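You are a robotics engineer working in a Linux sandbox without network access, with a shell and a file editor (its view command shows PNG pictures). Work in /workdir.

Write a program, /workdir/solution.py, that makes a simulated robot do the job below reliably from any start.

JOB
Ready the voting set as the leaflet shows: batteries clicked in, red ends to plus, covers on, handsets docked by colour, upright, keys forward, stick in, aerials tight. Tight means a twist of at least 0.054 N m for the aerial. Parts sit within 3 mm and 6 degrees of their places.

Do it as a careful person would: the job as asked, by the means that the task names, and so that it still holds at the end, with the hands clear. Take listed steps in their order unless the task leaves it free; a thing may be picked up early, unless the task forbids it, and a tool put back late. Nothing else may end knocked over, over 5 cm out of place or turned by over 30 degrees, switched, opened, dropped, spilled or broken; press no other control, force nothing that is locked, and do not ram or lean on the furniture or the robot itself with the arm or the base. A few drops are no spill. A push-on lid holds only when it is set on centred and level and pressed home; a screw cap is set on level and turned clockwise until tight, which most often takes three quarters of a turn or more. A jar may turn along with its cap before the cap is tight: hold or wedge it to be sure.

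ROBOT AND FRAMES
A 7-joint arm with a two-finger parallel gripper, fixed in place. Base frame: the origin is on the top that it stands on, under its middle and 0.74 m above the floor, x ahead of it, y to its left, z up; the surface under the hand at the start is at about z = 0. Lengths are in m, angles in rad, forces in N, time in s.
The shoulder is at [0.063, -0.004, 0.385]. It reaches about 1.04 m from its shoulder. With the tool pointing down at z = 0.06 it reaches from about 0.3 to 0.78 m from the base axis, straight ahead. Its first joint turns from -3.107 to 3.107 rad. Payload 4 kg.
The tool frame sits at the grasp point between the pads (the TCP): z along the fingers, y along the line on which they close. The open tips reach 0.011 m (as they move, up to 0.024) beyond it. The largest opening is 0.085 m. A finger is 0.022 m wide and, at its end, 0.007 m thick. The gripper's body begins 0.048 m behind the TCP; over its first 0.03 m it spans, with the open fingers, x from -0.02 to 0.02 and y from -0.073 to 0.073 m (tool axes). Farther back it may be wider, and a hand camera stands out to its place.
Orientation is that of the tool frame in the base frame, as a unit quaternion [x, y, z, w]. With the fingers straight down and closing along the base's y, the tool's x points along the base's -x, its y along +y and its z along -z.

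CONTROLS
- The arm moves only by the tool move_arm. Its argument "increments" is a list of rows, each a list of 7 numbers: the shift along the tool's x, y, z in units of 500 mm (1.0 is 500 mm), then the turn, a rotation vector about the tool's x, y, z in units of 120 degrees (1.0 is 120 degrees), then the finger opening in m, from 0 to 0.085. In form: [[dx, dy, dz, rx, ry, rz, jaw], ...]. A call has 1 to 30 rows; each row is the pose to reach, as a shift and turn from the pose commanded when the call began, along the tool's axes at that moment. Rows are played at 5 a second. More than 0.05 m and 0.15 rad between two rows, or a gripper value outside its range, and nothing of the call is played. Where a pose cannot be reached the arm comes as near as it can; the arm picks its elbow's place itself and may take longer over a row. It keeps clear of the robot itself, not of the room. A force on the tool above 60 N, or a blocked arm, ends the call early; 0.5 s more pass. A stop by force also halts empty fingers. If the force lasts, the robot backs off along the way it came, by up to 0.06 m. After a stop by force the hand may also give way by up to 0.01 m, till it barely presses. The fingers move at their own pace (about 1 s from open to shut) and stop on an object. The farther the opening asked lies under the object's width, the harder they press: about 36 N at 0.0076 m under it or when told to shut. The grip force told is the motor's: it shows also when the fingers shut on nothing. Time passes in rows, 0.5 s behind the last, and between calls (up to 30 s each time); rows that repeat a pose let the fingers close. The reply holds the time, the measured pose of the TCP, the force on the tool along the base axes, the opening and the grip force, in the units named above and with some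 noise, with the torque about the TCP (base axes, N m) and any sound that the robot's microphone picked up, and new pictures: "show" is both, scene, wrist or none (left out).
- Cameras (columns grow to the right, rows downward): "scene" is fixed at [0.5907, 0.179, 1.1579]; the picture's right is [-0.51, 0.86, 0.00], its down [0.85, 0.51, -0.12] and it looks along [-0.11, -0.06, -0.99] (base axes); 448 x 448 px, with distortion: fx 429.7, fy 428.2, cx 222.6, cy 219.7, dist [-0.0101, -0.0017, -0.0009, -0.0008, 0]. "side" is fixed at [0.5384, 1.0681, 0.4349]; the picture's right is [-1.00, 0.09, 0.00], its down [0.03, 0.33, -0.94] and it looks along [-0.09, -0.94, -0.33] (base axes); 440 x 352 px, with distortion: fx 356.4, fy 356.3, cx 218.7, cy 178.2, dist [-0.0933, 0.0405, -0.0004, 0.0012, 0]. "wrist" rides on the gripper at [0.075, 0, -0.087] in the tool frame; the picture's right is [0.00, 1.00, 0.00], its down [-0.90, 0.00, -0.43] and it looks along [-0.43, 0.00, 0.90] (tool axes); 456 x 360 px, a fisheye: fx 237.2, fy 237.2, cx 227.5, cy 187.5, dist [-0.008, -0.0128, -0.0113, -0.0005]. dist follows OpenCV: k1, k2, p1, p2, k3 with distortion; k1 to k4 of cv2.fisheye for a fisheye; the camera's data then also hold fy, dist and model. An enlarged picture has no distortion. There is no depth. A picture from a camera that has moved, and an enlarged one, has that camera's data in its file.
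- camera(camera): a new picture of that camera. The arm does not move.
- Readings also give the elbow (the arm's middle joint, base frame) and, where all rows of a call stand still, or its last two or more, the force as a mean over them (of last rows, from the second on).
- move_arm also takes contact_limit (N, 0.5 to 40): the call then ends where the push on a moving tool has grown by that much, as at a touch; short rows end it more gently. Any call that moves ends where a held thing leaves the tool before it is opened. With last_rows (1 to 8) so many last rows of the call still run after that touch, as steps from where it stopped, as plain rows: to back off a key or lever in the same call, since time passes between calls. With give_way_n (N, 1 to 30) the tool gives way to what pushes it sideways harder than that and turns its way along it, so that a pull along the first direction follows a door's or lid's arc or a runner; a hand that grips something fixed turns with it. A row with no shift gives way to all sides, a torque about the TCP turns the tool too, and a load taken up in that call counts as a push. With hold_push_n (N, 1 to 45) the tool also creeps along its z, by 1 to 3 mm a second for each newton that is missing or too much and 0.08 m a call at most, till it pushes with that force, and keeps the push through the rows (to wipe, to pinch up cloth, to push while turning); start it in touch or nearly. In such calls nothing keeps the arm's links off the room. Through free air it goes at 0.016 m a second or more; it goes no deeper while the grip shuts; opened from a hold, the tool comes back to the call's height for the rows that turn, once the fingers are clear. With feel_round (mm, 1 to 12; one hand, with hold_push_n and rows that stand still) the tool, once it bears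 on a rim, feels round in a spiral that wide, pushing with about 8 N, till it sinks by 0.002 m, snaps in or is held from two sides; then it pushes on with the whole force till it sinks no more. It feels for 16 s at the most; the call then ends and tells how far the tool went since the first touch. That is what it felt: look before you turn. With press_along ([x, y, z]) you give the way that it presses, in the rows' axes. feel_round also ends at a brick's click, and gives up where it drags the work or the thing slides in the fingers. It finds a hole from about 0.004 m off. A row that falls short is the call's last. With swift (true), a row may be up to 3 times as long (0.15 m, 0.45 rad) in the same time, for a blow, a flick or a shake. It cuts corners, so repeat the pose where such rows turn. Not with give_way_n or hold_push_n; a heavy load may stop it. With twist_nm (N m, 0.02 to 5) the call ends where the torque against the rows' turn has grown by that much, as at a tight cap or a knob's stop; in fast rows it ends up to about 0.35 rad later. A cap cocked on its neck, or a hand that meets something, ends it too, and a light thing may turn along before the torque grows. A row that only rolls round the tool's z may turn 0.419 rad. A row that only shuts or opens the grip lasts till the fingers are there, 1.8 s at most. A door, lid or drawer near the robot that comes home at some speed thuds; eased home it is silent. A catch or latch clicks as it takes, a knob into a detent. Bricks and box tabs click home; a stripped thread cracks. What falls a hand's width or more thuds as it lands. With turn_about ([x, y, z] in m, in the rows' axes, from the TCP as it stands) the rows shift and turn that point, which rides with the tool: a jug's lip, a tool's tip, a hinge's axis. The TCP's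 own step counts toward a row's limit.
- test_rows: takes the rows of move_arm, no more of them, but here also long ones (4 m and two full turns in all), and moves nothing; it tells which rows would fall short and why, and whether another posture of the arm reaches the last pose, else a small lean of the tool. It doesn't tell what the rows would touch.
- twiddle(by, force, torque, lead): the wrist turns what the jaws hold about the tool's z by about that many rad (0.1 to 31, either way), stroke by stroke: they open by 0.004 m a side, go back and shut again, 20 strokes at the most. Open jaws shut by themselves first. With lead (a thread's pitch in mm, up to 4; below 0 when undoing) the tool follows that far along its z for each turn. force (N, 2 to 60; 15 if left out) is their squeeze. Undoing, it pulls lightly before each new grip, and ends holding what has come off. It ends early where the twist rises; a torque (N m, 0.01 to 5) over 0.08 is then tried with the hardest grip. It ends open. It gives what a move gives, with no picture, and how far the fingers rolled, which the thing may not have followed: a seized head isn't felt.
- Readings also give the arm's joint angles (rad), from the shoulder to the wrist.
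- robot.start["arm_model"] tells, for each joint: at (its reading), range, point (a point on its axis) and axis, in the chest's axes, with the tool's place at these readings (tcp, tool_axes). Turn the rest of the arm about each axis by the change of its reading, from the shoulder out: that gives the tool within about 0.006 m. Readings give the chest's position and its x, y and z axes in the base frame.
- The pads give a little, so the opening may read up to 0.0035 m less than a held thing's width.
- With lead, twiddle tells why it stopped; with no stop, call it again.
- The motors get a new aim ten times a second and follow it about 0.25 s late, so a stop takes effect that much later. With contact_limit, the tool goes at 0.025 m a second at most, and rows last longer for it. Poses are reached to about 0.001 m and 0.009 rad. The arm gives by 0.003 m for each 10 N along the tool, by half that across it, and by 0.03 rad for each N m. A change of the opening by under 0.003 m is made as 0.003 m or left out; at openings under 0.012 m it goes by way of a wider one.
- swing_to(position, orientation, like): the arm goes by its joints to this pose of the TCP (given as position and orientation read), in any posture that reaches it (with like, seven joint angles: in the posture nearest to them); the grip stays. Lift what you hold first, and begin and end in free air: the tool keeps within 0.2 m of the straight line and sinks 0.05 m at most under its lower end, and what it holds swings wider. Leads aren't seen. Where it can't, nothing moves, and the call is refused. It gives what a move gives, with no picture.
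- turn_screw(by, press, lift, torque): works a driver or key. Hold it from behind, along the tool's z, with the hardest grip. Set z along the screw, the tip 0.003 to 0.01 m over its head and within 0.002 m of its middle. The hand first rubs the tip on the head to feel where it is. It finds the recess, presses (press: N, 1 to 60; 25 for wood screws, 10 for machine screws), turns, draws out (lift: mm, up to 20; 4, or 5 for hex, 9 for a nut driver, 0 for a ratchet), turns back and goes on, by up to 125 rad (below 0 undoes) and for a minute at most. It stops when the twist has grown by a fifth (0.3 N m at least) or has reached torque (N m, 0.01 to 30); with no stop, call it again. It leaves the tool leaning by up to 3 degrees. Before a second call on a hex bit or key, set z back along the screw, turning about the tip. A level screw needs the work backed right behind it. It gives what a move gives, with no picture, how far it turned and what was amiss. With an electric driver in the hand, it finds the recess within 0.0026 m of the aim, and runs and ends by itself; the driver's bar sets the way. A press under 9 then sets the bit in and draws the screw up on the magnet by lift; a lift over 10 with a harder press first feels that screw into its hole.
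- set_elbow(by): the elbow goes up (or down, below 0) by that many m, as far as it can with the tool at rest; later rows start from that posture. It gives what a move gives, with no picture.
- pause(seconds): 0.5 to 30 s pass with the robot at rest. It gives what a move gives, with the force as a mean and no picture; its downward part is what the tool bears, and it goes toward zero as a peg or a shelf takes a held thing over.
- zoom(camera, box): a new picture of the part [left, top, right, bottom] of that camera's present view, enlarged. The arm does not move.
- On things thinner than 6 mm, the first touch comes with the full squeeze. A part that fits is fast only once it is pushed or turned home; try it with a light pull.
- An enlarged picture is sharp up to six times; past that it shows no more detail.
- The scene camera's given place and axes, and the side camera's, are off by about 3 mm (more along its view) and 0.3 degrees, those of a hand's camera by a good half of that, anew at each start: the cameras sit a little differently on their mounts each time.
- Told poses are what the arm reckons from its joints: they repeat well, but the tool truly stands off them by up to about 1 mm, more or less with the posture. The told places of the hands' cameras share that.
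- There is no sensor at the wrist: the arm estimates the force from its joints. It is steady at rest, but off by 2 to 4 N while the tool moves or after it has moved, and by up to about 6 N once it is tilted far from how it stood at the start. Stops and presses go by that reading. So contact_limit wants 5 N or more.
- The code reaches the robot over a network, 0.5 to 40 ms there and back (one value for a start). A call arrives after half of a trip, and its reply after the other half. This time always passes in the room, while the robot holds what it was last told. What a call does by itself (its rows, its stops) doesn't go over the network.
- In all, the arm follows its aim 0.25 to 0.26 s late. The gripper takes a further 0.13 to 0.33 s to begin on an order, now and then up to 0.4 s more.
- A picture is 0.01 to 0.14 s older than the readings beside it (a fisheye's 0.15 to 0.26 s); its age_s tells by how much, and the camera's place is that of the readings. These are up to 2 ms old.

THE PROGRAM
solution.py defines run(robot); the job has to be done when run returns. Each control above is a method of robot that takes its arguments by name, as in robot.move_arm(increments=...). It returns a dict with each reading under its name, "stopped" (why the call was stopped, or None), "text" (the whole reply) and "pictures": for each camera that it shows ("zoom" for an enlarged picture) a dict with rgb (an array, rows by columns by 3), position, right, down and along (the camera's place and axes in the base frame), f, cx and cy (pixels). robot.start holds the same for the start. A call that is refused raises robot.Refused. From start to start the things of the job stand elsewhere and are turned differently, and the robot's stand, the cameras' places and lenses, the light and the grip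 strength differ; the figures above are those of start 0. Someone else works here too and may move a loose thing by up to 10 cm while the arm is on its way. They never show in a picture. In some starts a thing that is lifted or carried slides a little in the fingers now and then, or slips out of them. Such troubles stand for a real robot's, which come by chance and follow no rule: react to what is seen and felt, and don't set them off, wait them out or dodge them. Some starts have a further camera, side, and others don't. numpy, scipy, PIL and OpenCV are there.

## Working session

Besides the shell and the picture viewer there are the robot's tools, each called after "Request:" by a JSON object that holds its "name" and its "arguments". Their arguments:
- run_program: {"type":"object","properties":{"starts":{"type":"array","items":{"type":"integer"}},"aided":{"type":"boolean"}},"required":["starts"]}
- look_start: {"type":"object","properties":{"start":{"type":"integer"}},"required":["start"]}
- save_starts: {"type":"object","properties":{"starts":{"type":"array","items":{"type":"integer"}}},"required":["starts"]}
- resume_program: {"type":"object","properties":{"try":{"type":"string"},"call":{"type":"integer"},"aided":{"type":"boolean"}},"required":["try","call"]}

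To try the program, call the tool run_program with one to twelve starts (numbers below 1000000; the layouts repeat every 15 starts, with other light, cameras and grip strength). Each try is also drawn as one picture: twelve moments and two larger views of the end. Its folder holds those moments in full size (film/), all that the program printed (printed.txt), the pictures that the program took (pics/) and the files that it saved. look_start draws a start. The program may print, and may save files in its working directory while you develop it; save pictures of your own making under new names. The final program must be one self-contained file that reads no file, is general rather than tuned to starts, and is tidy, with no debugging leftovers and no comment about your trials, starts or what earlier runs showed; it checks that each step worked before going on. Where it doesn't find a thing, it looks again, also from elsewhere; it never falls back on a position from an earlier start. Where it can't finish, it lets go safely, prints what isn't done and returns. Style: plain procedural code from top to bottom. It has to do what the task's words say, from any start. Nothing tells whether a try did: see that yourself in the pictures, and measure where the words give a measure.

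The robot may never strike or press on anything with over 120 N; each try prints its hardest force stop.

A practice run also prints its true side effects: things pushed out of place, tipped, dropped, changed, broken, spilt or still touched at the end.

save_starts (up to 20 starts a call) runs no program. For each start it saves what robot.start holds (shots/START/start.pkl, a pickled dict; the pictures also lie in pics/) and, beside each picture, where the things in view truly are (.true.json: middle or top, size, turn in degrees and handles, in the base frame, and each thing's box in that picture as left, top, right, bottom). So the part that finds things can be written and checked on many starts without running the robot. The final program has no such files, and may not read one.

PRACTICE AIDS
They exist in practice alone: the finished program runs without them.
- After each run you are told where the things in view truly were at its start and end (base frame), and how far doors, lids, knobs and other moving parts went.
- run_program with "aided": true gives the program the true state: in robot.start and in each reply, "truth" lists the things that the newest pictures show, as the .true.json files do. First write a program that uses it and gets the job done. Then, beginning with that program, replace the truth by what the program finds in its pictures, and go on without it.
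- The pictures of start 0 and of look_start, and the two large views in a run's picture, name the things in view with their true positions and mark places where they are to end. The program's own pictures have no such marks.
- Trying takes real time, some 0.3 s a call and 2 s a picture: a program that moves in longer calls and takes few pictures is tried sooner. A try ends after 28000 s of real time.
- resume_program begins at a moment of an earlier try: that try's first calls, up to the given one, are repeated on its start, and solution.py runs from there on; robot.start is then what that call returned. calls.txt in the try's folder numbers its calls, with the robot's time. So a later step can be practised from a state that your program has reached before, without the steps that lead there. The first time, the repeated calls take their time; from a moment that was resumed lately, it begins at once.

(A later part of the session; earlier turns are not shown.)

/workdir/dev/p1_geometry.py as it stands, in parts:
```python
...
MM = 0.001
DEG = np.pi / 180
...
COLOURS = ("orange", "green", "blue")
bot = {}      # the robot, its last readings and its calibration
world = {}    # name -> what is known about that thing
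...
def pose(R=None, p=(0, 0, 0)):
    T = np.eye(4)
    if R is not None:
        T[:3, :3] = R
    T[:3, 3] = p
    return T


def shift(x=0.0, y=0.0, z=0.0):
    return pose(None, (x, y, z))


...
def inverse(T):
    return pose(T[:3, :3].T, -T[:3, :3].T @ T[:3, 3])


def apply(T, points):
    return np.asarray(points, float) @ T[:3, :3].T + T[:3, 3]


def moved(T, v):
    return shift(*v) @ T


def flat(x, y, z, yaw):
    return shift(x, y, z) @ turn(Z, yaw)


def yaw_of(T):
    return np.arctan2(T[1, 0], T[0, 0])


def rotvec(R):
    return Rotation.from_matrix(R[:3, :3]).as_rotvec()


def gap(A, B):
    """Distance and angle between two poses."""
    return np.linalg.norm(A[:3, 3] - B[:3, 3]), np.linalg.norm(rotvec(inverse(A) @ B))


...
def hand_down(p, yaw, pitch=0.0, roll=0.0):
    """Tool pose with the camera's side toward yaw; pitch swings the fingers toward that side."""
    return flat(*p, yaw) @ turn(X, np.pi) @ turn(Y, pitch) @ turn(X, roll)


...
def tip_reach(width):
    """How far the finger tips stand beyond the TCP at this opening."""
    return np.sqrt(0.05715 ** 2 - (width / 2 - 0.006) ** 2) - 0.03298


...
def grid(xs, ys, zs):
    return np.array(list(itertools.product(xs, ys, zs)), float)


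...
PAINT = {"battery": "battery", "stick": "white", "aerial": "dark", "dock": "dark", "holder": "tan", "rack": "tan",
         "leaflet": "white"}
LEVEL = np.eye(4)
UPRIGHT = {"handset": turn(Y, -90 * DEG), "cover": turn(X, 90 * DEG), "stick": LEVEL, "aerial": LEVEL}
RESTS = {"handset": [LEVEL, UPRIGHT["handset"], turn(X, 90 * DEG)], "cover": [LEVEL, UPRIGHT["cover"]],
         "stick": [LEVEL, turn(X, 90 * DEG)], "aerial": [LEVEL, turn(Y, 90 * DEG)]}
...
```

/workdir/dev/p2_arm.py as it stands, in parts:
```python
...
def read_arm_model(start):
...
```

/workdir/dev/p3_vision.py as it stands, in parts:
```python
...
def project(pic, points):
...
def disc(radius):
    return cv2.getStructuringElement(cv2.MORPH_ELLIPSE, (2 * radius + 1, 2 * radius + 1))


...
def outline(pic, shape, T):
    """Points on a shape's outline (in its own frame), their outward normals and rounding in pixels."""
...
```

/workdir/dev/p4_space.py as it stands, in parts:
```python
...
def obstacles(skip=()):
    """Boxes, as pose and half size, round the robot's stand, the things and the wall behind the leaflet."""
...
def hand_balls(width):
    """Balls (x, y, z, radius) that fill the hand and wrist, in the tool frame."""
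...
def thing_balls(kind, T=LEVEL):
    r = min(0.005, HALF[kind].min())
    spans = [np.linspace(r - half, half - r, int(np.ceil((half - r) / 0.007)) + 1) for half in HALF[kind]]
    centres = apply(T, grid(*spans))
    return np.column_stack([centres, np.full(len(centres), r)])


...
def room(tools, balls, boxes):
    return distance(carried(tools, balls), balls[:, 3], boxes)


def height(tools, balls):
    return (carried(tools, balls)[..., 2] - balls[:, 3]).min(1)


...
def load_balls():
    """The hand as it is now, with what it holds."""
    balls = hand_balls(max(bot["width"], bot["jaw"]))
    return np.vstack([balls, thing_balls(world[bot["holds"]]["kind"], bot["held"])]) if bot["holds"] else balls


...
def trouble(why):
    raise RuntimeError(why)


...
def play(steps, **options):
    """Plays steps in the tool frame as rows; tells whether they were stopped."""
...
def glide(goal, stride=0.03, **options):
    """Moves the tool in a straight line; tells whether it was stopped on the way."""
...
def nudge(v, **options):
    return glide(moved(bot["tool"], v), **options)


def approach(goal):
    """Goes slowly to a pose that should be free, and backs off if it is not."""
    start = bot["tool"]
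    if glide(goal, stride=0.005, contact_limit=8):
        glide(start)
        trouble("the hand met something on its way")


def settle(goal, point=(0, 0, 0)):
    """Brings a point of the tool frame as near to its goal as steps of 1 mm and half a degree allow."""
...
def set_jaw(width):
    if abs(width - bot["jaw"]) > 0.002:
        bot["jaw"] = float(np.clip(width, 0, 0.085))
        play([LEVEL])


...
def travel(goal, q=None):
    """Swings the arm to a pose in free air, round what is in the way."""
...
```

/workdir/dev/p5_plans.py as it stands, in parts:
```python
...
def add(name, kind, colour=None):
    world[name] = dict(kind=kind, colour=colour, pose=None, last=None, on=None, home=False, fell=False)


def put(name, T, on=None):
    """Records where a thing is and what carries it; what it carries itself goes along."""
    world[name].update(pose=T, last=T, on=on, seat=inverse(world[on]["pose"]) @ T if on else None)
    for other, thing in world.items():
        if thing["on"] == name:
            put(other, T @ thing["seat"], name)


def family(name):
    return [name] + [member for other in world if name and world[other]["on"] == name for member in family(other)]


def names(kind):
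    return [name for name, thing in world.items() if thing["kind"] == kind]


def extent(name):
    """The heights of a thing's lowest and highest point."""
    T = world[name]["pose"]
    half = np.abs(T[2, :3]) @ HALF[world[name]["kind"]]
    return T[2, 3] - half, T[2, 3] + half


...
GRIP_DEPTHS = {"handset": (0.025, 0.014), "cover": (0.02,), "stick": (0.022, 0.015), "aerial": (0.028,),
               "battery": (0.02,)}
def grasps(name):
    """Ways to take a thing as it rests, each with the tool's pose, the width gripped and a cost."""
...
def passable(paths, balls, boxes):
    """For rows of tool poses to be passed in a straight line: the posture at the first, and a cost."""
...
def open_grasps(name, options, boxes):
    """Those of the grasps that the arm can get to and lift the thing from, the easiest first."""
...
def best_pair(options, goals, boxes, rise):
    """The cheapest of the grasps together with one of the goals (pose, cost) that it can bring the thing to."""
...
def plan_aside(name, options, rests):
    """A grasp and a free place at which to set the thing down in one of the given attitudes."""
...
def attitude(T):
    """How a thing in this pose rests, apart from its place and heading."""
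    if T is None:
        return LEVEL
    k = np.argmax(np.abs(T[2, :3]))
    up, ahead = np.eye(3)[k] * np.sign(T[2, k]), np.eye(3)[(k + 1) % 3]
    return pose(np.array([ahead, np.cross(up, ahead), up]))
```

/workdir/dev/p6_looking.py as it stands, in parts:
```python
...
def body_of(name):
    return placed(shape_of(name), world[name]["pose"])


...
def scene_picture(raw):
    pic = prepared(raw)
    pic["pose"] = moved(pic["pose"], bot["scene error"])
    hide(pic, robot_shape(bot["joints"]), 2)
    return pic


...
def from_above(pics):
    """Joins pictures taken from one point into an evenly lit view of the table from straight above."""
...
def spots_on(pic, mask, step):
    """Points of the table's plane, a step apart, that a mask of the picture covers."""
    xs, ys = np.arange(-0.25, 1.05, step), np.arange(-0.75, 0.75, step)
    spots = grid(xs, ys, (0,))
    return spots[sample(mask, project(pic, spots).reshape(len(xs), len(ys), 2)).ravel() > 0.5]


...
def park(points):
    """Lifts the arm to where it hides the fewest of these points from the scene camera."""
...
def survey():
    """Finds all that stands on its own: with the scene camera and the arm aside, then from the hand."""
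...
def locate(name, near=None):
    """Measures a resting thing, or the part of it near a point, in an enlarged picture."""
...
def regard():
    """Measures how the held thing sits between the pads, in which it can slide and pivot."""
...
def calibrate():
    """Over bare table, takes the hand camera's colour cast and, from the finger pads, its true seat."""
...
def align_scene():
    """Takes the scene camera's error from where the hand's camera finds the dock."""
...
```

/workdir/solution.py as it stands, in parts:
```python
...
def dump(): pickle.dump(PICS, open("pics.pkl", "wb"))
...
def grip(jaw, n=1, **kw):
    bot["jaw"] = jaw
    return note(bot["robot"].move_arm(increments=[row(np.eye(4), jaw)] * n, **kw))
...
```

```bash
cd /workdir; grep -h -i "twid\|rolled\|twist" runs/012_start8/log.txt runs/011_start8/log.txt | cut -c1-330; cat dev/ex8.py; tail -5 runs/012_start8/calls.txt | cut -c1-200
```

```text
twiddle t 222.1 [476.5, -120.9, 133.8] F [-0.6, 0.0, -0.6] M [-0.11, -0.21, -0.04] w 0.0165 0.1 the twist at the wrist rose to the torque asked for ['fingers rolled: 0.367', 'strokes: 2', 'stopped: the twist at the wrist rose to the torque asked for']
twiddle t 234.0 [476.5, -120.9, 133.6] F [-0.3, 0.2, -1.0] M [0.03, -0.17, -0.09] w 0.0176 0.1 the twist at the wrist rose to the torque asked for ['fingers rolled: 0.017', 'strokes: 2', 'stopped: the twist at the wrist rose to the torque asked for']
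twiddle t 104.9 [476.2, -120.8, 135.9] F [0.0, -1.0, -0.9] M [-0.03, -0.11, -0.09] w 0.0176 0.0  ['fingers rolled: 6.283', 'strokes: 3']
fingers rolled: 6.283
twiddle t 136.9 [476.0, -120.7, 134.8] F [-2.0, -0.1, -1.1] M [-0.16, -0.38, -0.21] w 0.0176 0.1  ['fingers rolled: 6.283', 'strokes: 3']
fingers rolled: 6.283
twiddle t 168.9 [476.2, -120.8, 134.3] F [0.7, -1.1, 0.5] M [0.02, 0.02, -0.23] w 0.0172 0.1  ['fingers rolled: 6.283', 'strokes: 3']
fingers rolled: 6.283
twiddle t 200.6 [476.7, -121.1, 133.4] F [-0.7, -0.6, -0.6] M [0.02, -0.42, -0.12] w 0.0172 0.0  ['fingers rolled: 6.283', 'strokes: 3']
fingers rolled: 6.283
def tr(name, k=0):
    r = bot["robot"].camera(camera="wrist")
    log("   truth", [(t["centre"], t["yaw"], t["tilt"], t["foot_top_z"]) for t in r["truth"] if t["name"] == name])
def trial():
    tr("aerial")
    r = note(bot["robot"].twiddle(by=1.0, force=20, torque=0.075, lead=1.0)); say("twiddle"); tr("aerial")
    r = note(bot["robot"].twiddle(by=1.0, force=40, torque=0.075)); say("twiddle"); tr("aerial")
    grip(0.0); grip(0.0, 2); say("gripped"); tr("aerial")
    for k in range(4): go(moved(bot["tool"], (0, 0, 0.001))); say(" pull")
    tr("aerial")
    for k in range(7):
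        go(moved(bot["tool"], (0, 0, -0.001))); say(" push")
    tr("aerial")
    for k in range(8):
        note(bot["robot"].move_arm(increments=[row(turn(Z, 0.1 * j), 0.0) for j in (1, 2, 3, 4, 4)])); say(" turn")
        if k % 2: tr("aerial")
    grip(0.03); up(0.2); tr("aerial")
    S = tpose(truth("receiver stick")[0])
    G = hand_down(S[:3, 3] + [0, 0, 0.023 + 0.024], yaw_of(S) + np.pi / 2)
    swing(moved(G, (0, 0, 0.06))); grip(0.0); go(moved(G, (0, 0, 0.004)))
    for k in range(36):
        r = go(moved(bot["tool"], (0, 0, -0.001))); say(" step")
        if r["stopped"] or r["force"][2] > 46: break
    up(0.15); grip(0.05); tr("receiver stick")
    zoom("wrist", apply(S, [[0, 0, -0.02], [0.0, 0.0, 0.023]]), 15, "in2"); up(0.2)
174 290.8 s move_arm
175 292.4 s move_arm
176 292.4 s camera
177 292.4 s zoom
178 293.6 s move_arm
```

```bash
cd /workdir/dev; cat > p7_handling.py <<'E'


# ---------------------------------------------------------------- handling

RISE = 0.06
ASIDE = sorted(grid(range(-2, 3), range(-2, 3), (0,)) * MM, key=np.linalg.norm)


def is_at(goal):
    length, angle = gap(bot["tool"], goal)
    return length < 0.025 and angle < 0.3


def take(name, planner):
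    """Picks a thing up as the planner says, after a look from just above it; returns the plan, if there is one."""
    for looks in range(5):
        plan = planner()
        if plan is None:
            return None
        if looks and is_at(plan["hover"]):
            break
        set_jaw(min(bot["jaw"], plan["opening"]))
        travel(plan["hover"], plan["q"])
        set_jaw(plan["opening"])
        look_around()
        locate(name)
    else:
        trouble(f"the {name} does not stay where it was seen")
    set_jaw(plan["opening"])
    glide(plan["hover"])
    approach(plan["tool"] @ shift(z=-0.002))
    settle(plan["tool"], 0.015 * Z)
    held = inverse(bot["tool"]) @ world[name]["pose"]
    set_jaw(plan["width"] - 0.009)
    play([LEVEL])
    if abs(bot["width"] - plan["width"]) > 0.0035:
        set_jaw(plan["opening"])
        glide(plan["hover"])
        trouble(f"the fingers did not close on the {name}")
    held[1, 3] = 0
    bot.update({"holds": name, "held": held, "held width": bot["width"]})
    world[name].update(fell=False, home=False)
    start = bot["tool"]
    for v in plan["way"]:
        glide(moved(start, v), stride=0.015)
    return plan


def present_grasp():
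    return dict(held=bot["held"], width=bot["held width"], q=bot["joints"], cost=0)


def line_up(goals, target=None):
    """Carries what is held over the handiest of its goals, measures it and the target there; returns that goal."""
    name = bot["holds"]
    skip = family(name) + (family(target) if target in names("handset") else [])
    for looks in range(5):
        plan = best_pair([present_grasp()], goals(), obstacles(skip), RISE)
        if plan is None:
            trouble(f"the {name} cannot be brought to its place in this grip")
        hover = moved(plan["goal"] @ inverse(bot["held"]), RISE * Z)
        if looks and is_at(hover):
            return plan["goal"]
        travel(hover, plan["goal_q"])
        regard()
        look_around()
        if target:
            locate(target, plan["goal"][:3, 3])
    trouble(f"the place for the {name} does not stay where it was seen")


def press(level, force, step=0.001):
    """Pushes the tool down to a height, a force or a click, yielding sideways; returns the height reached."""
    start, base, snaps, sent = bot["tool"], bot["force"], bot["snaps"], np.zeros(3)
    for _ in range(40):
        load = bot["force"] - base
        if bot["tool"][2, 3] < level + 0.0005 or load[2] >= force:
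            break
        clicked = bot["snaps"] > snaps
        down = min(step, max(0.001, bot["tool"][2, 3] - level))
        v = np.r_[np.round(load[:2] / 4) * MM, -down]
        sent += v
        if nudge(v) or clicked:
            break
    reached = bot["tool"][2, 3]
    strained = bot["tool"][:3, 3] - start[:3, 3] - sent
    if strained[2] > 0.003:
        nudge(0.8 * strained, stride=0.01)
    return reached


def foot():
    """The middle of the held thing's underside, in the tool frame."""
    name = bot["holds"]
    return apply(inverse(bot["tool"]), (*world[name]["pose"][:2, 3], extent(name)[0]))


def lower_to(goal, above):
    """Brings the held thing exactly over a pose; returns the tool's height for that pose."""
    tool = goal @ inverse(bot["held"])
    if bot["tool"][2, 3] > tool[2, 3] + above + 0.01:
        glide(moved(tool, (bot["tool"][2, 3] - tool[2, 3]) * Z))
        approach(moved(tool, (above + 0.002) * Z))
    settle(moved(tool, above * Z), foot())
    return tool[2, 3]


def feel_in(goal, depth, tries):
    """Lowers the held thing into an opening; where it lands on the rim, tries again a little aside."""
    for aside in ASIDE[:tries]:
        level = lower_to(moved(goal, aside), depth + 0.002)
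        if press(level, 4.5) < level + 0.45 * depth:
            return
        nudge(0.004 * Z)
    trouble(f"the {bot['holds']} does not go in")


def let_go(play_room=0.008):
    name, bot["holds"] = bot["holds"], None
    set_jaw(bot["width"] + 2 * play_room)
    return name


def set_down(goal):
    """Sets what is held down on the table and lifts the hand clear."""
    name = bot["holds"]

    def if_free():
        free = room(goal, thing_balls(world[name]["kind"]), obstacles(family(name)))[0]
        return [(goal, 0)] if free > 0.008 else []

    line_up(if_free)
    level = lower_to(goal, 0.003)
    if press(level - 0.006, 3) < level - 0.005:
        trouble(f"there is no table under the {name}")
    let_go()
    put(name, pose(goal[:3, :3], (*world[name]["pose"][:2, 3], goal[2, 3])))
    nudge(0.055 * Z, stride=0.015)


def move_aside(name, rests=None, depth=1):
    """Takes a thing to a free and handy place, after moving what blocks it, if need be."""
    rests = rests or [attitude(world[name]["pose"])]

    def planner(without=()):
        return plan_aside(name, open_grasps(name, grasps(name), obstacles(family(name) + list(without))), rests)

    plan = take(name, planner)
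    if plan:
        set_down(plan["goal"])
        return
    loose = [other for other, thing in world.items() if thing["kind"] in GRIP_DEPTHS and other != name
             and thing["pose"] is not None and not thing["home"] and gap(thing["pose"], world[name]["pose"])[0] < 0.16]
    loose.sort(key=lambda other: gap(world[other]["pose"], world[name]["pose"])[0])
    for group in [[other] for other in loose] + [loose[:k] for k in range(2, len(loose) + 1)]:
        if depth and planner([member for other in group for member in family(other)]):
            for other in group:
                move_aside(other, depth=0)
            move_aside(name, rests, depth=0)
            return
    trouble(f"the hand cannot get at the {name}")


def take_for(name, suits, goals, skip=()):
    """Picks a thing up in a grip that suits one of its goals; tells whether there is such a grip."""
    def planner():
        options = open_grasps(name, [grasp for grasp in grasps(name) if suits(grasp)], obstacles(family(name)))
        return best_pair(options, goals(), obstacles(family(name) + list(skip)), RISE)

    return take(name, planner) is not None


def press_home(point, travel_left):
    """Presses on a point with the closed finger tips; tells whether it clicked or lies that much deeper."""
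    snaps = bot["snaps"]
    tool = hand_down(point + tip_reach(0) * Z, yaw_of(bot["tool"]))
    glide(moved(bot["tool"], max(0, tool[2, 3] + 0.012 - bot["tool"][2, 3]) * Z))
    set_jaw(0)
    glide(moved(tool, 0.008 * Z))
    settle(moved(tool, 0.003 * Z), tip_reach(0) * Z)
    reached = press(tool[2, 3] - travel_left - 0.004, 47, 0.003)
    nudge((tool[2, 3] + 0.045 - bot["tool"][2, 3]) * Z)
    return bot["snaps"] > snaps or reached < tool[2, 3] - travel_left + 0.001


def back_off():
    """Draws the hand up, or back along the fingers, whichever way is clearer."""
    balls, boxes = load_balls(), obstacles(family(bot["holds"]))
    if min(room(bot["tool"], balls, boxes)[0], height(bot["tool"], balls)[0]) < 0.02:
        ways = [0.05 * Z, -0.05 * bot["tool"][:3, 2]]
        nudge(max(ways, key=lambda v: room([moved(bot["tool"], v * k) for k in (0.5, 1)], balls, boxes).sum()), stride=0.01)


def free_hand():
    """Sets down whatever the hand still holds."""
    back_off()
    if bot["holds"]:
        name = bot["holds"]
        plan = plan_aside(name, [present_grasp()], RESTS.get(world[name]["kind"], [LEVEL]))
        if plan is None:
            trouble(f"there is no place to set the {name} down")
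        set_down(plan["goal"])
E
cat > p8_job.py <<'E'


# ---------------------------------------------------------------- the job

def straight(grasp):
    return grasp["pitch"] == 0 and grasp["offset"] == 0


def need(*wanted):
    for name in wanted:
        if world[name]["pose"] is None:
            trouble(f"the {name} has not been found")


def cells(handset, sides=(-1, 1)):
    """The poses of a handset's empty cells; the red end points to the plus mark, at the top."""
    filled = [world[name]["seat"][1, 3] for name in family(handset) if world[name]["kind"] == "battery"]
    return [(world[handset]["pose"] @ shift(0.003, side * 0.009, 0), 0) for side in sides
            if not any(side * y > 0 for y in filled)]


def lay_ready(handset):
    """Sees that a handset lies on its keys where batteries and cover can be set in from above."""
    need(handset)
    H = world[handset]["pose"]
    paths = [[H @ hand_down((0.003, 0, z), a) for z in (0.09, 0.025)] for a in (0, np.pi)]
    cost = passable(paths, hand_balls(0.066), obstacles(family(handset)))[1]
    if H[2, 2] < 0.9 or cost.max() > 2.5 or cost.min() > 0.8:
        move_aside(handset, [LEVEL])


def fit_battery(handset):
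    lay_ready(handset)
    loose = [name for name in names("battery") if not world[name]["home"] and world[name]["pose"] is not None]
    if not loose:
        trouble("no further battery has been found")
    loose.sort(key=lambda name: gap(world[name]["pose"], world[handset]["pose"])[0])

    def goals():
        return [(moved(cell, 0.008 * Z), cost) for cell, cost in cells(handset)]

    def suits(grasp):
        return straight(grasp) and grasp["width"] < 0.02

    if not any(take_for(name, suits, goals, family(handset)) for name in loose):
        name = next((name for name in loose if open_grasps(name, grasps(name), obstacles([name]))), loose[0])
        move_aside(name, [LEVEL])
        if not take_for(name, suits, goals, family(handset)):
            trouble(f"the {name} cannot be brought to the {handset}")
    goal = line_up(goals, handset)
    if not world[handset].get("top known"):
        trouble(f"the plus marks in the {handset} do not show")
    feel_in(goal, 0.0036, 9)
    press(bot["tool"][2, 3] - 0.002, 2)
    name = let_go(0.003)
    put(name, moved(goal, -0.004 * Z))
    if not press_home(goal[:3, 3] + 0.0034 * Z, 0.004):
        trouble(f"the {name} did not click in")
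    put(name, moved(goal, -0.008 * Z), handset)
    world[name]["home"] = True


def fit_cover(colour):
    name, handset = f"{colour} cover", f"{colour} handset"
    lay_ready(handset)
    need(name)

    def goals():
        return [(world[handset]["pose"] @ flat(0.003, 0, 0.0115, a), 0) for a in (0, np.pi)]

    def suits(grasp):
        return straight(grasp) and grasp["width"] < 0.06

    if not take_for(name, suits, goals, family(handset)):
        move_aside(name, [LEVEL])
        if not take_for(name, suits, goals, family(handset)):
            trouble(f"the {name} cannot be brought to its handset")
    goal = line_up(goals, handset)
    feel_in(goal, 0.0055, 13)
    press(bot["tool"][2, 3] - 0.007, 20, 0.002)
    let_go()
    if not press_home(goal[:3, 3] + 0.0042 * Z, 0.004):
        trouble(f"the {name} did not click on")
    put(name, moved(goal, -0.0052 * Z), handset)
    world[name]["home"] = True


def slot(colour):
    """The pose of a docked handset: upright, with its keys toward the stripe."""
    return world["dock"]["pose"] @ flat(bot["slots"][colour], -0.0161, 0.0605, -90 * DEG) @ UPRIGHT["handset"]


def dock_handset(colour):
    name = f"{colour} handset"
    need(name, "dock")

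    def goals():
        return [(moved(slot(colour), 0.018 * Z), 0)]

    def suits(grasp):
        return straight(grasp) and grasp["width"] > 0.04

    if world[name]["pose"][2, 0] < 0.9 or not take_for(name, suits, goals):
        move_aside(name, [UPRIGHT["handset"]])
        if not take_for(name, suits, goals):
            trouble(f"the {name} cannot be brought to the dock")
    lower_to(line_up(goals, "dock"), 0.02)
    locate("dock", slot(colour)[:3, 3])
    feel_in(goals()[0][0], 0.006, 21)
    level = (slot(colour) @ inverse(bot["held"]))[2, 3]
    if press(level - 0.004, 10, 0.002) > level + 0.002:
        nudge(0.03 * Z, stride=0.005)
        trouble(f"the {name} sticks in its slot")
    let_go(0.005)
    put(name, slot(colour), "dock")
    world[name]["home"] = True
    nudge(0.055 * Z, stride=0.015)


def plug_stick():
    name = "stick"
    need(name, "dock")

    def goals():
        return [(world["dock"]["pose"] @ flat(0.04, 0.04, 0.0415, a), 0) for a in (0, np.pi)]

    def suits(grasp):
        return abs(grasp["pitch"]) < 0.3 and grasp["width"] > 0.015

    if world[name]["pose"][2, 2] < 0.9 or not take_for(name, suits, goals):
        move_aside(name, [LEVEL])
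        if not take_for(name, suits, goals):
            trouble("the stick cannot be brought to its port")
    goal = line_up(goals, "dock")
    lower_to(goal, 0.02)
    locate("dock", goal[:3, 3])
    goal = min(goals(), key=lambda option: gap(option[0], goal)[1])[0]
    feel_in(goal, 0.0035, 13)
    press(bot["tool"][2, 3] - 0.008, 20, 0.002)
    let_go(0.005)
    put(name, goal, "dock")
    if not press_home(goal[:3, 3] + 0.0225 * Z, 0.005):
        trouble("the stick did not click in")
    put(name, moved(goal, -0.0058 * Z), "dock")
    world[name]["home"] = True


def screw_aerial(side):
    need("dock")
    loose = [name for name in names("aerial") if not world[name]["home"] and world[name]["pose"] is not None]
    if not loose:
        trouble("no further aerial has been found")
    name = min(loose, key=lambda name: np.linalg.norm(world[name]["pose"][:2, 3]))

    def goals():
        return [(world["dock"]["pose"] @ flat(side * 0.115, 0.042, 0.0735, a * DEG), 0) for a in range(0, 360, 45)]

    if world[name]["pose"][2, 2] < 0.9 or not take_for(name, straight, goals):
        move_aside(name, [LEVEL])
        if not take_for(name, straight, goals):
            trouble(f"the {name} cannot be brought to its stud")
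    goal = line_up(goals, "dock")
    lower_to(goal, 0.02)
    locate("dock", goal[:3, 3])
    goal = min(goals(), key=lambda option: gap(option[0], goal)[1])[0]
    feel_in(goal, 0.003, 13)
    press(bot["tool"][2, 3] - 0.003, 3)
    bot["holds"] = None
    put(name, goal, "dock")
    turned, tight = 0.0, False
    while not tight and turned < 45:
        reply = note(bot["robot"].twiddle(by=15, force=20, torque=0.075, lead=1.0))
        turned += float(reply["text"].split("fingers rolled:")[1].split()[0]) + 0.1
        tight = "twist" in (reply["stopped"] or "")
    bot["jaw"] = bot["width"]
    set_jaw(0.024)
    nudge(0.055 * Z, stride=0.015)
    if not tight:
        trouble(f"the {name} does not come tight")
    put(name, moved(goal, -0.0045 * Z), "dock")
    world[name]["home"] = True


def attempt(what, step, *arguments):
    """Does a step; after trouble it frees the hand, looks again and repeats it. Tells whether it is done."""
    for repeat in range(6):
        try:
            if repeat:
                free_hand()
                survey()
            step(*arguments)
            return True
        except (RuntimeError, bot["robot"].Refused) as why:
            print(f"{what}: {why}")
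    return False


def get_ready():
    need("dock", "leaflet")
    calibrate()
    align_scene()


def run(robot):
    world.clear()
    bot.clear()
    bot.update({"robot": robot, "holds": None, "snaps": 0, "jaw": 0.085, "gain": np.ones(3),
                "mount error": LEVEL, "scene error": np.zeros(3)})
    note(robot.start)
    read_arm_model(robot.start)
    add("leaflet", "leaflet", "print")
    add("dock", "dock", "dark")
    for kind, colour in itertools.product(("handset", "cover"), COLOURS):
        add(f"{colour} {kind}", kind, colour)
    for number in range(1, 7):
        add(f"battery {number}", "battery", "yellow")
    for name in ("rack", "holder", "stick", "aerial 1", "aerial 2"):
        add(name, name.split()[0], PAINT[name.split()[0]])
    first = from_above([scene_picture(robot.start["pictures"]["scene"])])
    bot["table"] = spots_on(first, cv2.erode(first["table"], disc(50)), 0.02)
    nudge(max(0.45 - bot["tool"][2, 3], 0) * Z)
    survey()

    steps = [("finding the things", get_ready)]
    steps += [(f"batteries in the {colour} handset", fit_battery, f"{colour} handset") for colour in COLOURS for _ in "12"]
    steps += [(f"the {colour} cover", fit_cover, colour) for colour in COLOURS]
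    steps += [(f"docking the {colour} handset", dock_handset, colour) for colour in COLOURS]
    steps += [("the stick", plug_stick), ("the left aerial", screw_aerial, -1), ("the right aerial", screw_aerial, 1)]
    while steps and attempt(*steps[0]):
        steps.pop(0)
    free_hand()
    park(world["dock"]["pose"][None, :3, 3])
    print("Not done: " + "; ".join(dict.fromkeys(step[0] for step in steps)) if steps else "The voting set is ready.")
E
cat > tail_dev.py <<'E'


# ================================================================ development logging
import pickle, traceback, time, functools
_log = open("log.txt", "w")
_state = {"depth": 0, "n": 0, "clock": 0, "calls": 0}


def log(*a):
    _log.write(f"{_state['clock']:7.1f} c{_state['calls']:<4d}" + " " * _state["depth"] + " ".join(str(x) for x in a) + "\n")
    _log.flush()


def show(T):
    return "None" if T is None else "[" + " ".join(f"{v:.1f}" for v in np.r_[T[:3, 3] * 1000, rotvec(T) / DEG]) + "]"


def _brief(v):
    if isinstance(v, np.ndarray):
        return show(v) if v.shape == (4, 4) else str(np.round(v, 4).tolist()) if v.size < 8 else "arr"
    if isinstance(v, dict):
        return "{" + " ".join(f"{k}={v[k]:.3f}" for k in ("pitch", "offset", "width", "opening", "cost", "total") if k in v) + "}"
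    if isinstance(v, float):
        return f"{v:.4f}"
    return "fn" if callable(v) else "list" if isinstance(v, list) and v and not isinstance(v[0], str) else str(v)


def _trace(name, result=True):
    inner = globals()[name]

    def outer(*a, **k):
        log(name, *map(_brief, a))
        _state["depth"] += 1
        try:
            r = inner(*a, **k)
            if r is not None and result:
                log("->", _brief(r))
            return r
        finally:
            _state["depth"] -= 1
    globals()[name] = outer


for _n in ("survey park take line_up press feel_in set_down move_aside press_home free_hand fit_battery fit_cover dock_handset "
           "plug_stick screw_aerial calibrate align_scene spot trouble let_go").split() + _EXTRA:
    _trace(_n)
_note = note


def note(reply, still=False):
    _state["clock"] = reply["clock"]
    _note(reply, still)
    heard = [l for l in reply["text"].split("\n") if l.startswith(("heard", "fingers rolled"))]
    if reply["stopped"] or heard:
        log("!!", (reply["stopped"] or "")[:110], heard, "z", round(reply["position"][2] * 1000, 1), "F", reply["force"], "w", reply["width"])
    _all.write(f"{reply['clock']} c{_state['calls']} {show(bot['tool'])} F {reply['force']} M {reply['torque']} w {reply['width']} {reply['grip_force']} q {reply['joint angles']}\n")
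    return reply


_all = open("all.txt", "w")
_fit = fit


def fit(pic, layers, T, slack, axes=LEVEL, reaches=(12, 7, 4, 2.5, 2)):
    T2, share = _fit(pic, layers, T, slack, axes, reaches)
    if reaches[0] >= 20:
        _state["n"] += 1
        im = np.clip(pic["image"] * (0.6 + 0.4 * pic["seen"][..., None]), 0, 255).astype(np.uint8)
        for shape, _ in layers:
            s, n, b = outline(pic, shape, T2)
            for u in project(pic, apply(T2, s)) + n * b[:, None] if len(s) else ():
                cv2.circle(im, tuple(int(v) for v in np.round(np.clip(u, -999, 999) * 8)), 5, (255, 0, 255), -1, cv2.LINE_AA, 3)
        cv2.imwrite(f"f{_state['n']:03d}.jpg", im[..., ::-1])
        log(f"fit f{_state['n']:03d}", layers[0][1], "d", show(inverse(T) @ T2), f"share {share:.2f}", "at", show(T2))
    return T2, share


_spot = spot


def spot(pic, wanted):
    r = _spot(pic, wanted)
    _state["n"] += 1
    im = np.clip(pic["image"] * (0.6 + 0.4 * pic["seen"][..., None]), 0, 255).astype(np.uint8)
    for name, thing in world.items():
        if thing["pose"] is not None and name not in r:
            for P, _ in body_of(name):
                cv2.polylines(im, [cv2.convexHull(project(pic, P).astype(np.int32))], True, (255, 0, 255), 1)
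    cv2.imwrite(f"f{_state['n']:03d}.jpg", im[100:-100, 100:, ::-1])
    log(f"overview f{_state['n']:03d}")
    return r


_look_around = look_around


def look_around():
    before = {n: t["pose"] for n, t in world.items()}
    _look_around()
    for n, T in before.items():
        if T is not None and not world[n]["on"] and (gap(T, world[n]["pose"])[0] > 0.004 or gap(T, world[n]["pose"])[1] > 0.08):
            log("moved", n, show(inverse(T) @ world[n]["pose"]))


_top_mark = top_mark


def top_mark(pic, name, T):
    r = _top_mark(pic, name, T)
    _state["marks"] = _state.get("marks", []) + [r]
    if len(_state["marks"]) == 2:
        log("top lead %.2f" % (_state["marks"][0] - r))
        _state["marks"] = []
    return r


class _Robot:
    def __init__(self, robot):
        self._robot, self.Refused, self.start = robot, robot.Refused, robot.start

    def __getattr__(self, name):
        def call(**k):
            if name in ("move_arm", "swing_to", "twiddle"):
                pickle.dump(({k: v for k, v in bot.items() if k != "robot"}, world), _states.setdefault("f", open("states.pkl", "wb")) if "f" not in _states else _states["f"])
                pickle.dump(_state["calls"], _states["f"])
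            _state["calls"] += 1
            try:
                return getattr(self._robot, name)(**k)
            except self.Refused as e:
                log("REFUSED", name, str(e)[:200])
                raise
        return call


_states = {}
_run = run


def run(robot):
    try:
        _run(_Robot(robot))
    except Exception:
        log(traceback.format_exc())
        print("CRASH", traceback.format_exc()[-300:])
    log("end")
    _all.close()
E
cat > build.sh <<'E'
#!/bin/bash
cd /workdir/dev
cat p1_geometry.py p2_arm.py p3_vision.py p4_space.py p5_plans.py p6_looking.py p7_handling.py p8_job.py > final.py
if [ "$1" = final ]; then cp final.py ../solution.py; else (cat final.py; echo; echo "_EXTRA = '${EXTRA}'.split()"; cat tail_dev.py $1) > ../solution.py; fi
python3 -m py_compile ../solution.py && wc -l final.py; python3 -m pyflakes final.py 2>/dev/null
E
chmod +x build.sh; ./build.sh
```

```text
1685 final.py
```

```bash
cd /workdir/dev && cat build.sh && wc -l p*.py tail_dev.py && cat p1_geometry.py p2_arm.py
```

```text
#!/bin/bash
cd /workdir/dev
cat p1_geometry.py p2_arm.py p3_vision.py p4_space.py p5_plans.py p6_looking.py p7_handling.py p8_job.py > final.py
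if [ "$1" = final ]; then cp final.py ../solution.py; else (cat final.py; echo; echo "_EXTRA = '${EXTRA}'.split()"; cat tail_dev.py $1) > ../solution.py; fi
python3 -m py_compile ../solution.py && wc -l final.py; python3 -m pyflakes final.py 2>/dev/null
  182 p1_geometry.py
   79 p2_arm.py
  271 p3_vision.py
  215 p4_space.py
  172 p5_plans.py
  331 p6_looking.py
  202 p7_handling.py
  233 p8_job.py
  146 tail_dev.py
 1831 total
"""Readies the voting set: batteries, covers, handsets, receiver stick, aerials.

Poses are 4 x 4 matrices in the base frame; lengths are in m, angles in rad.
"""
import itertools

import cv2
import numpy as np
from scipy.spatial.transform import Rotation

MM = 0.001
DEG = np.pi / 180
X, Y, Z = np.eye(3)
COLOURS = ("orange", "green", "blue")

bot = {}      # the robot, its last readings and its calibration
world = {}    # name -> what is known about that thing


# ---------------------------------------------------------------- poses

def unit(v):
    return np.asarray(v, float) / (np.linalg.norm(v) + 1e-12)


def pose(R=None, p=(0, 0, 0)):
    T = np.eye(4)
    if R is not None:
        T[:3, :3] = R
    T[:3, 3] = p
    return T


def shift(x=0.0, y=0.0, z=0.0):
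    return pose(None, (x, y, z))


def turn(axis, angle=1.0):
    return pose(cv2.Rodrigues(np.asarray(axis, float) * angle)[0])


def inverse(T):
    return pose(T[:3, :3].T, -T[:3, :3].T @ T[:3, 3])


def apply(T, points):
    return np.asarray(points, float) @ T[:3, :3].T + T[:3, 3]


def moved(T, v):
    return shift(*v) @ T


def flat(x, y, z, yaw):
    return shift(x, y, z) @ turn(Z, yaw)


def yaw_of(T):
    return np.arctan2(T[1, 0], T[0, 0])


def rotvec(R):
    return Rotation.from_matrix(R[:3, :3]).as_rotvec()


def gap(A, B):
    """Distance and angle between two poses."""
    return np.linalg.norm(A[:3, 3] - B[:3, 3]), np.linalg.norm(rotvec(inverse(A) @ B))


def between(A, B, t):
    T = A @ turn(rotvec(inverse(A) @ B), t)
    T[:3, 3] = (1 - t) * A[:3, 3] + t * B[:3, 3]
    return T


def wrapped(angle):
    return (angle + np.pi) % (2 * np.pi) - np.pi


def hand_down(p, yaw, pitch=0.0, roll=0.0):
    """Tool pose with the camera's side toward yaw; pitch swings the fingers toward that side."""
    return flat(*p, yaw) @ turn(X, np.pi) @ turn(Y, pitch) @ turn(X, roll)


# ---------------------------------------------------------------- shapes (given in mm)
# A shape is a list of convex parts, each a set of points and a radius of rounding.

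def box(x0, x1, y0, y1, z0, z1, r=0.0):
    corners = itertools.product((x0 + r, x1 - r), (y0 + r, y1 - r), (z0 + r, z1 - r))
    return np.array(list(corners), float) * MM, r * MM


def patch(x, y, length, width, z=0.0):
    return box(x - length / 2, x + length / 2, y - width / 2, y + width / 2, z, z)


def rod(axis, rings, r=0.0):
    """A round part along an axis, through rings of (place, diameter)."""
    a = np.linspace(0, 2 * np.pi, 24, endpoint=False)
    points = [np.roll([s, (d / 2 - r) * np.cos(t), (d / 2 - r) * np.sin(t)], axis) for s, d in rings for t in a]
    return np.array(points) * MM, r * MM


def tip_reach(width):
    """How far the finger tips stand beyond the TCP at this opening."""
    return np.sqrt(0.05715 ** 2 - (width / 2 - 0.006) ** 2) - 0.03298


def pad(width, side):
    tip, y = tip_reach(width) / MM, width / 2 / MM
    rim = [(s * (11 - 3.6 + 3.6 * np.cos(a)), tip - 3.6 + 3.6 * np.sin(a))
           for s in (1, -1) for a in np.linspace(0, np.pi / 2, 5)]
    rim += [(11, tip - 36), (-11, tip - 36)]
    return np.array([(x, side * d, z) for x, z in rim for d in (y, y + 6.6)]) * MM, 0.0


def finger_backs(width):
    """What stands behind the pads: finger bones, links and the gripper's body."""
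    tip, y = tip_reach(width) / MM, width / 2 / MM
    parts = [box(-20, 20, -40, 40, -90, -47)]
    for side in (1, -1):
        knuckle = box(-15, 15, side * (y + 1), side * (y + 22), tip - 50, tip - 37)[0]
        root = box(-20, 20, side * 6, side * 62, -78, -70)[0]
        parts += [box(-8, 8, side * (y + 6), side * (y + 13.5), tip - 40, tip - 4),
                  (np.vstack([knuckle, root]), 0.0)]
    return parts


def fingers(width):
    return [pad(width, 1), pad(width, -1)] + finger_backs(width)


def placed(shape, T):
    return [(apply(T, points), r) for points, r in shape]


def rectangle(half_x, half_y, z, count=32):
    """Points spread round a rectangle, in m."""
    corners = np.array([[1, 1], [-1, 1], [-1, -1], [1, -1], [1, 1]]) * [half_x, half_y]
    way = np.cumsum([0, half_x, half_y, half_x, half_y])
    s = (np.arange(count) + 0.5) / count * way[-1]
    return np.column_stack([np.interp(s, way, corners[:, 0]), np.interp(s, way, corners[:, 1]), np.full(count, z)])


def grid(xs, ys, zs):
    return np.array(list(itertools.product(xs, ys, zs)), float)


# ---------------------------------------------------------------- the things
# Each frame lies in the middle of its thing; the leaflet's lies in its lower edge.
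# battery: x to the red end.  handset: x to the top, z to the back.  cover: z to the outside.
# stick and aerial: z away from the plug or nut.  dock and leaflet: y to the back.

HALF = {kind: np.array(size) * MM / 2 for kind, size in {
    "battery": (50, 14.2, 14.2), "cover": (66, 50, 11), "handset": (124, 50, 23), "stick": (19, 9.5, 46),
    "aerial": (14, 14, 91), "dock": (270, 120, 44), "holder": (140, 40, 22), "rack": (186, 62, 10),
    "leaflet": (420, 314, 0)}.items()}
SHAPES = {
    "battery": [rod(0, [(-24.2, 14.2), (23.2, 14.2)], 0.5)],
    "cover": [box(-33, 33, -25, 25, -5.5, 5.2, 0.6)],
    "handset": [box(-62, 62, -25, 25, -11.5, 11.5, 1.8)],
    "open handset": [box(-62, -30.4, -25, 25, -11.5, 11.5, 1.8), box(36.4, 62, -25, 25, -11.5, 11.5, 1.8),
                     box(-62, 62, -25, 25, -11.5, 1.2, 1.8), box(-27, 33, -21.5, 21.5, 0, 4)],
    "stick": [box(-9.45, 9.45, -4.75, 4.75, -11.7, 23, 1.0)],
    "aerial": [rod(2, [(-45.5, 12.9), (-0.7, 14), (42.5, 7.9), (45.5, 4.1)])],
    "dock": [box(-134.8, 134.8, -59.9, 59.9, -22, 22)],
    "holder": [box(-70, 70, -20, 20, -11, 11)],
    "rack": [box(-93, 93, -31, 31, -5, 5)],
    "leaflet": [(np.array([[x, y, z] for x in (-210, 210) for y, z in ((0, 4), (157, 270))]) * MM, 0.0)]}
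PAINT = {"battery": "battery", "stick": "white", "aerial": "dark", "dock": "dark", "holder": "tan", "rack": "tan",
         "leaflet": "white"}

LEVEL = np.eye(4)
UPRIGHT = {"handset": turn(Y, -90 * DEG), "cover": turn(X, 90 * DEG), "stick": LEVEL, "aerial": LEVEL}
RESTS = {"handset": [LEVEL, UPRIGHT["handset"], turn(X, 90 * DEG)], "cover": [LEVEL, UPRIGHT["cover"]],
         "stick": [LEVEL, turn(X, 90 * DEG)], "aerial": [LEVEL, turn(Y, 90 * DEG)]}

SHEET = shift(0, 0.0785, 0.137) @ turn(X, 59.5 * DEG)
SLOTS = (-80, 0, 80)
DOCK_MARKS = [patch(x, -44.1, 50.2, 12.2, 22) for x in SLOTS] + [patch(40, 40, 18.1, 11.1, 22)]
DOCK_SLOTS = [patch(x, -16.1, 51.6, 24.6, 22) for x in SLOTS]


# ---------------------------------------------------------------- the arm's kinematics

def read_arm_model(start):
    model = start["arm_model"]
    chest = pose(np.array(start["chest axes"]).T, start["chest position"])
    bot["at"] = np.array(model["at"])
    bot["limits"] = np.array(model["range"]).T + [[0.12, 0.1, 0.12, 0.3, 0.12, 0.1, 0.25],
                                                  [-0.12, -0.1, -0.12, -0.1, -0.12, -0.1, -0.25]]
    bot["points"] = apply(chest, model["point"])
    bot["axes"] = np.array([unit(chest[:3, :3] @ axis) for axis in model["axis"]])
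    axes = Rotation.from_matrix(np.array(model["tool_axes"]).T).as_matrix()
    bot["tcp"] = chest @ pose(axes, model["tcp"])


def forward(q):
    """Tool poses, and points on and directions of the joints' axes, for rows of joint angles."""
    T = np.tile(np.eye(4), (len(q), 1, 1))
    points, axes = [], []
    for j, (point, axis) in enumerate(zip(bot["points"], bot["axes"])):
        points.append(T[:, :3, :3] @ point + T[:, :3, 3])
        axes.append(T[:, :3, :3] @ axis)
        step = np.tile(np.eye(4), (len(q), 1, 1))
        step[:, :3, :3] = Rotation.from_rotvec(np.outer(q[:, j] - bot["at"][j], axis)).as_matrix()
        step[:, :3, 3] = point - step[:, :3, :3] @ point
        T = T @ step
    return T @ bot["tcp"], np.stack(points, 1), np.stack(axes, 1)


def solve(goals, q, rounds=25):
    """Joint angles near q that reach each of the tool poses, and which of them do."""
    goals, q = np.asarray(goals), np.clip(q, *bot["limits"])
    for _ in range(rounds + 1):
        T, points, axes = forward(q)
        twist = Rotation.from_matrix(goals[:, :3, :3] @ T[:, :3, :3].transpose(0, 2, 1)).as_rotvec()
        miss = np.hstack([goals[:, :3, 3] - T[:, :3, 3], 0.3 * twist])
        if np.abs(miss).max() < 0.0002:
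            break
        J = np.concatenate([np.cross(axes, T[:, None, :3, 3] - points), 0.3 * axes], 2)
        free = np.ones(q.shape + (1,))
        for _ in range(2):
            K = J * free
            step = (K @ np.linalg.solve(K.transpose(0, 2, 1) @ K + 1e-4 * np.eye(6), miss[..., None]))[..., 0]
            free[(q <= bot["limits"][0]) & (step < 0) | (q >= bot["limits"][1]) & (step > 0)] = 0
        q = np.clip(q + step / np.maximum(1, np.abs(step).max(1, keepdims=True) / 0.4), *bot["limits"])
    return q, np.abs(miss).max(1) < 0.0008


def strain(q):
    """How awkward a posture is: the elbow swung aside, stretched or folded, a wrist near its end."""
    over = np.maximum(np.abs(q[:, 4:]) - [1.2, 1.6, 2.3], 0)
    return (0.5 * q[:, 2] ** 2 + np.sum(over ** 2 * [0.5, 4, 2], 1)
            + 6 * np.maximum(0.7 - q[:, 3], 0) ** 2 + 10 * np.maximum(q[:, 3] - 2.2, 0) ** 2)


def postures(goals):
    """The easiest elbow-up posture for each tool pose, and its strain (inf where there is none)."""
    goals = np.asarray(goals)
    wrist = goals[:, :3, 3] - 0.31 * goals[:, :3, 2] - bot["points"][1]
    best, cost = np.zeros((len(goals), 7)), np.full(len(goals), np.inf)
    span = np.linalg.norm(wrist, axis=1)
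    for swivel in (0.0, 0.6, -0.6):
        i = np.flatnonzero((span > 0.24) & (span < 0.74) & (cost > 0.3))
        if len(i) == 0:
            break
        q = np.zeros((len(i), 7))
        q[:, 0] = np.arctan2(wrist[i, 1], wrist[i, 0]) + swivel
        q[:, 2] = swivel
        q[:, 3] = np.arccos(np.clip((span[i] ** 2 - 0.2759) / 0.2645, -1, 1))
        q[:, 1] = np.arccos(wrist[i, 2] / span[i]) - np.arcsin(0.3143 * np.sin(q[:, 3]) / span[i])
        q[:, 5] = 0.5
        T = forward(q)[0]
        q[:, 6] = np.arctan2(-np.sum(goals[i, :3, 0] * T[:, :3, 1], 1), np.sum(goals[i, :3, 0] * T[:, :3, 0], 1))
        q, reached = solve(goals[i], q)
        new = np.where(reached & (np.abs(q[:, 2]) < 1.4), strain(q), np.inf)
        better = new < cost[i]
        best[i[better]], cost[i[better]] = q[better], new[better]
    return best, cost
```

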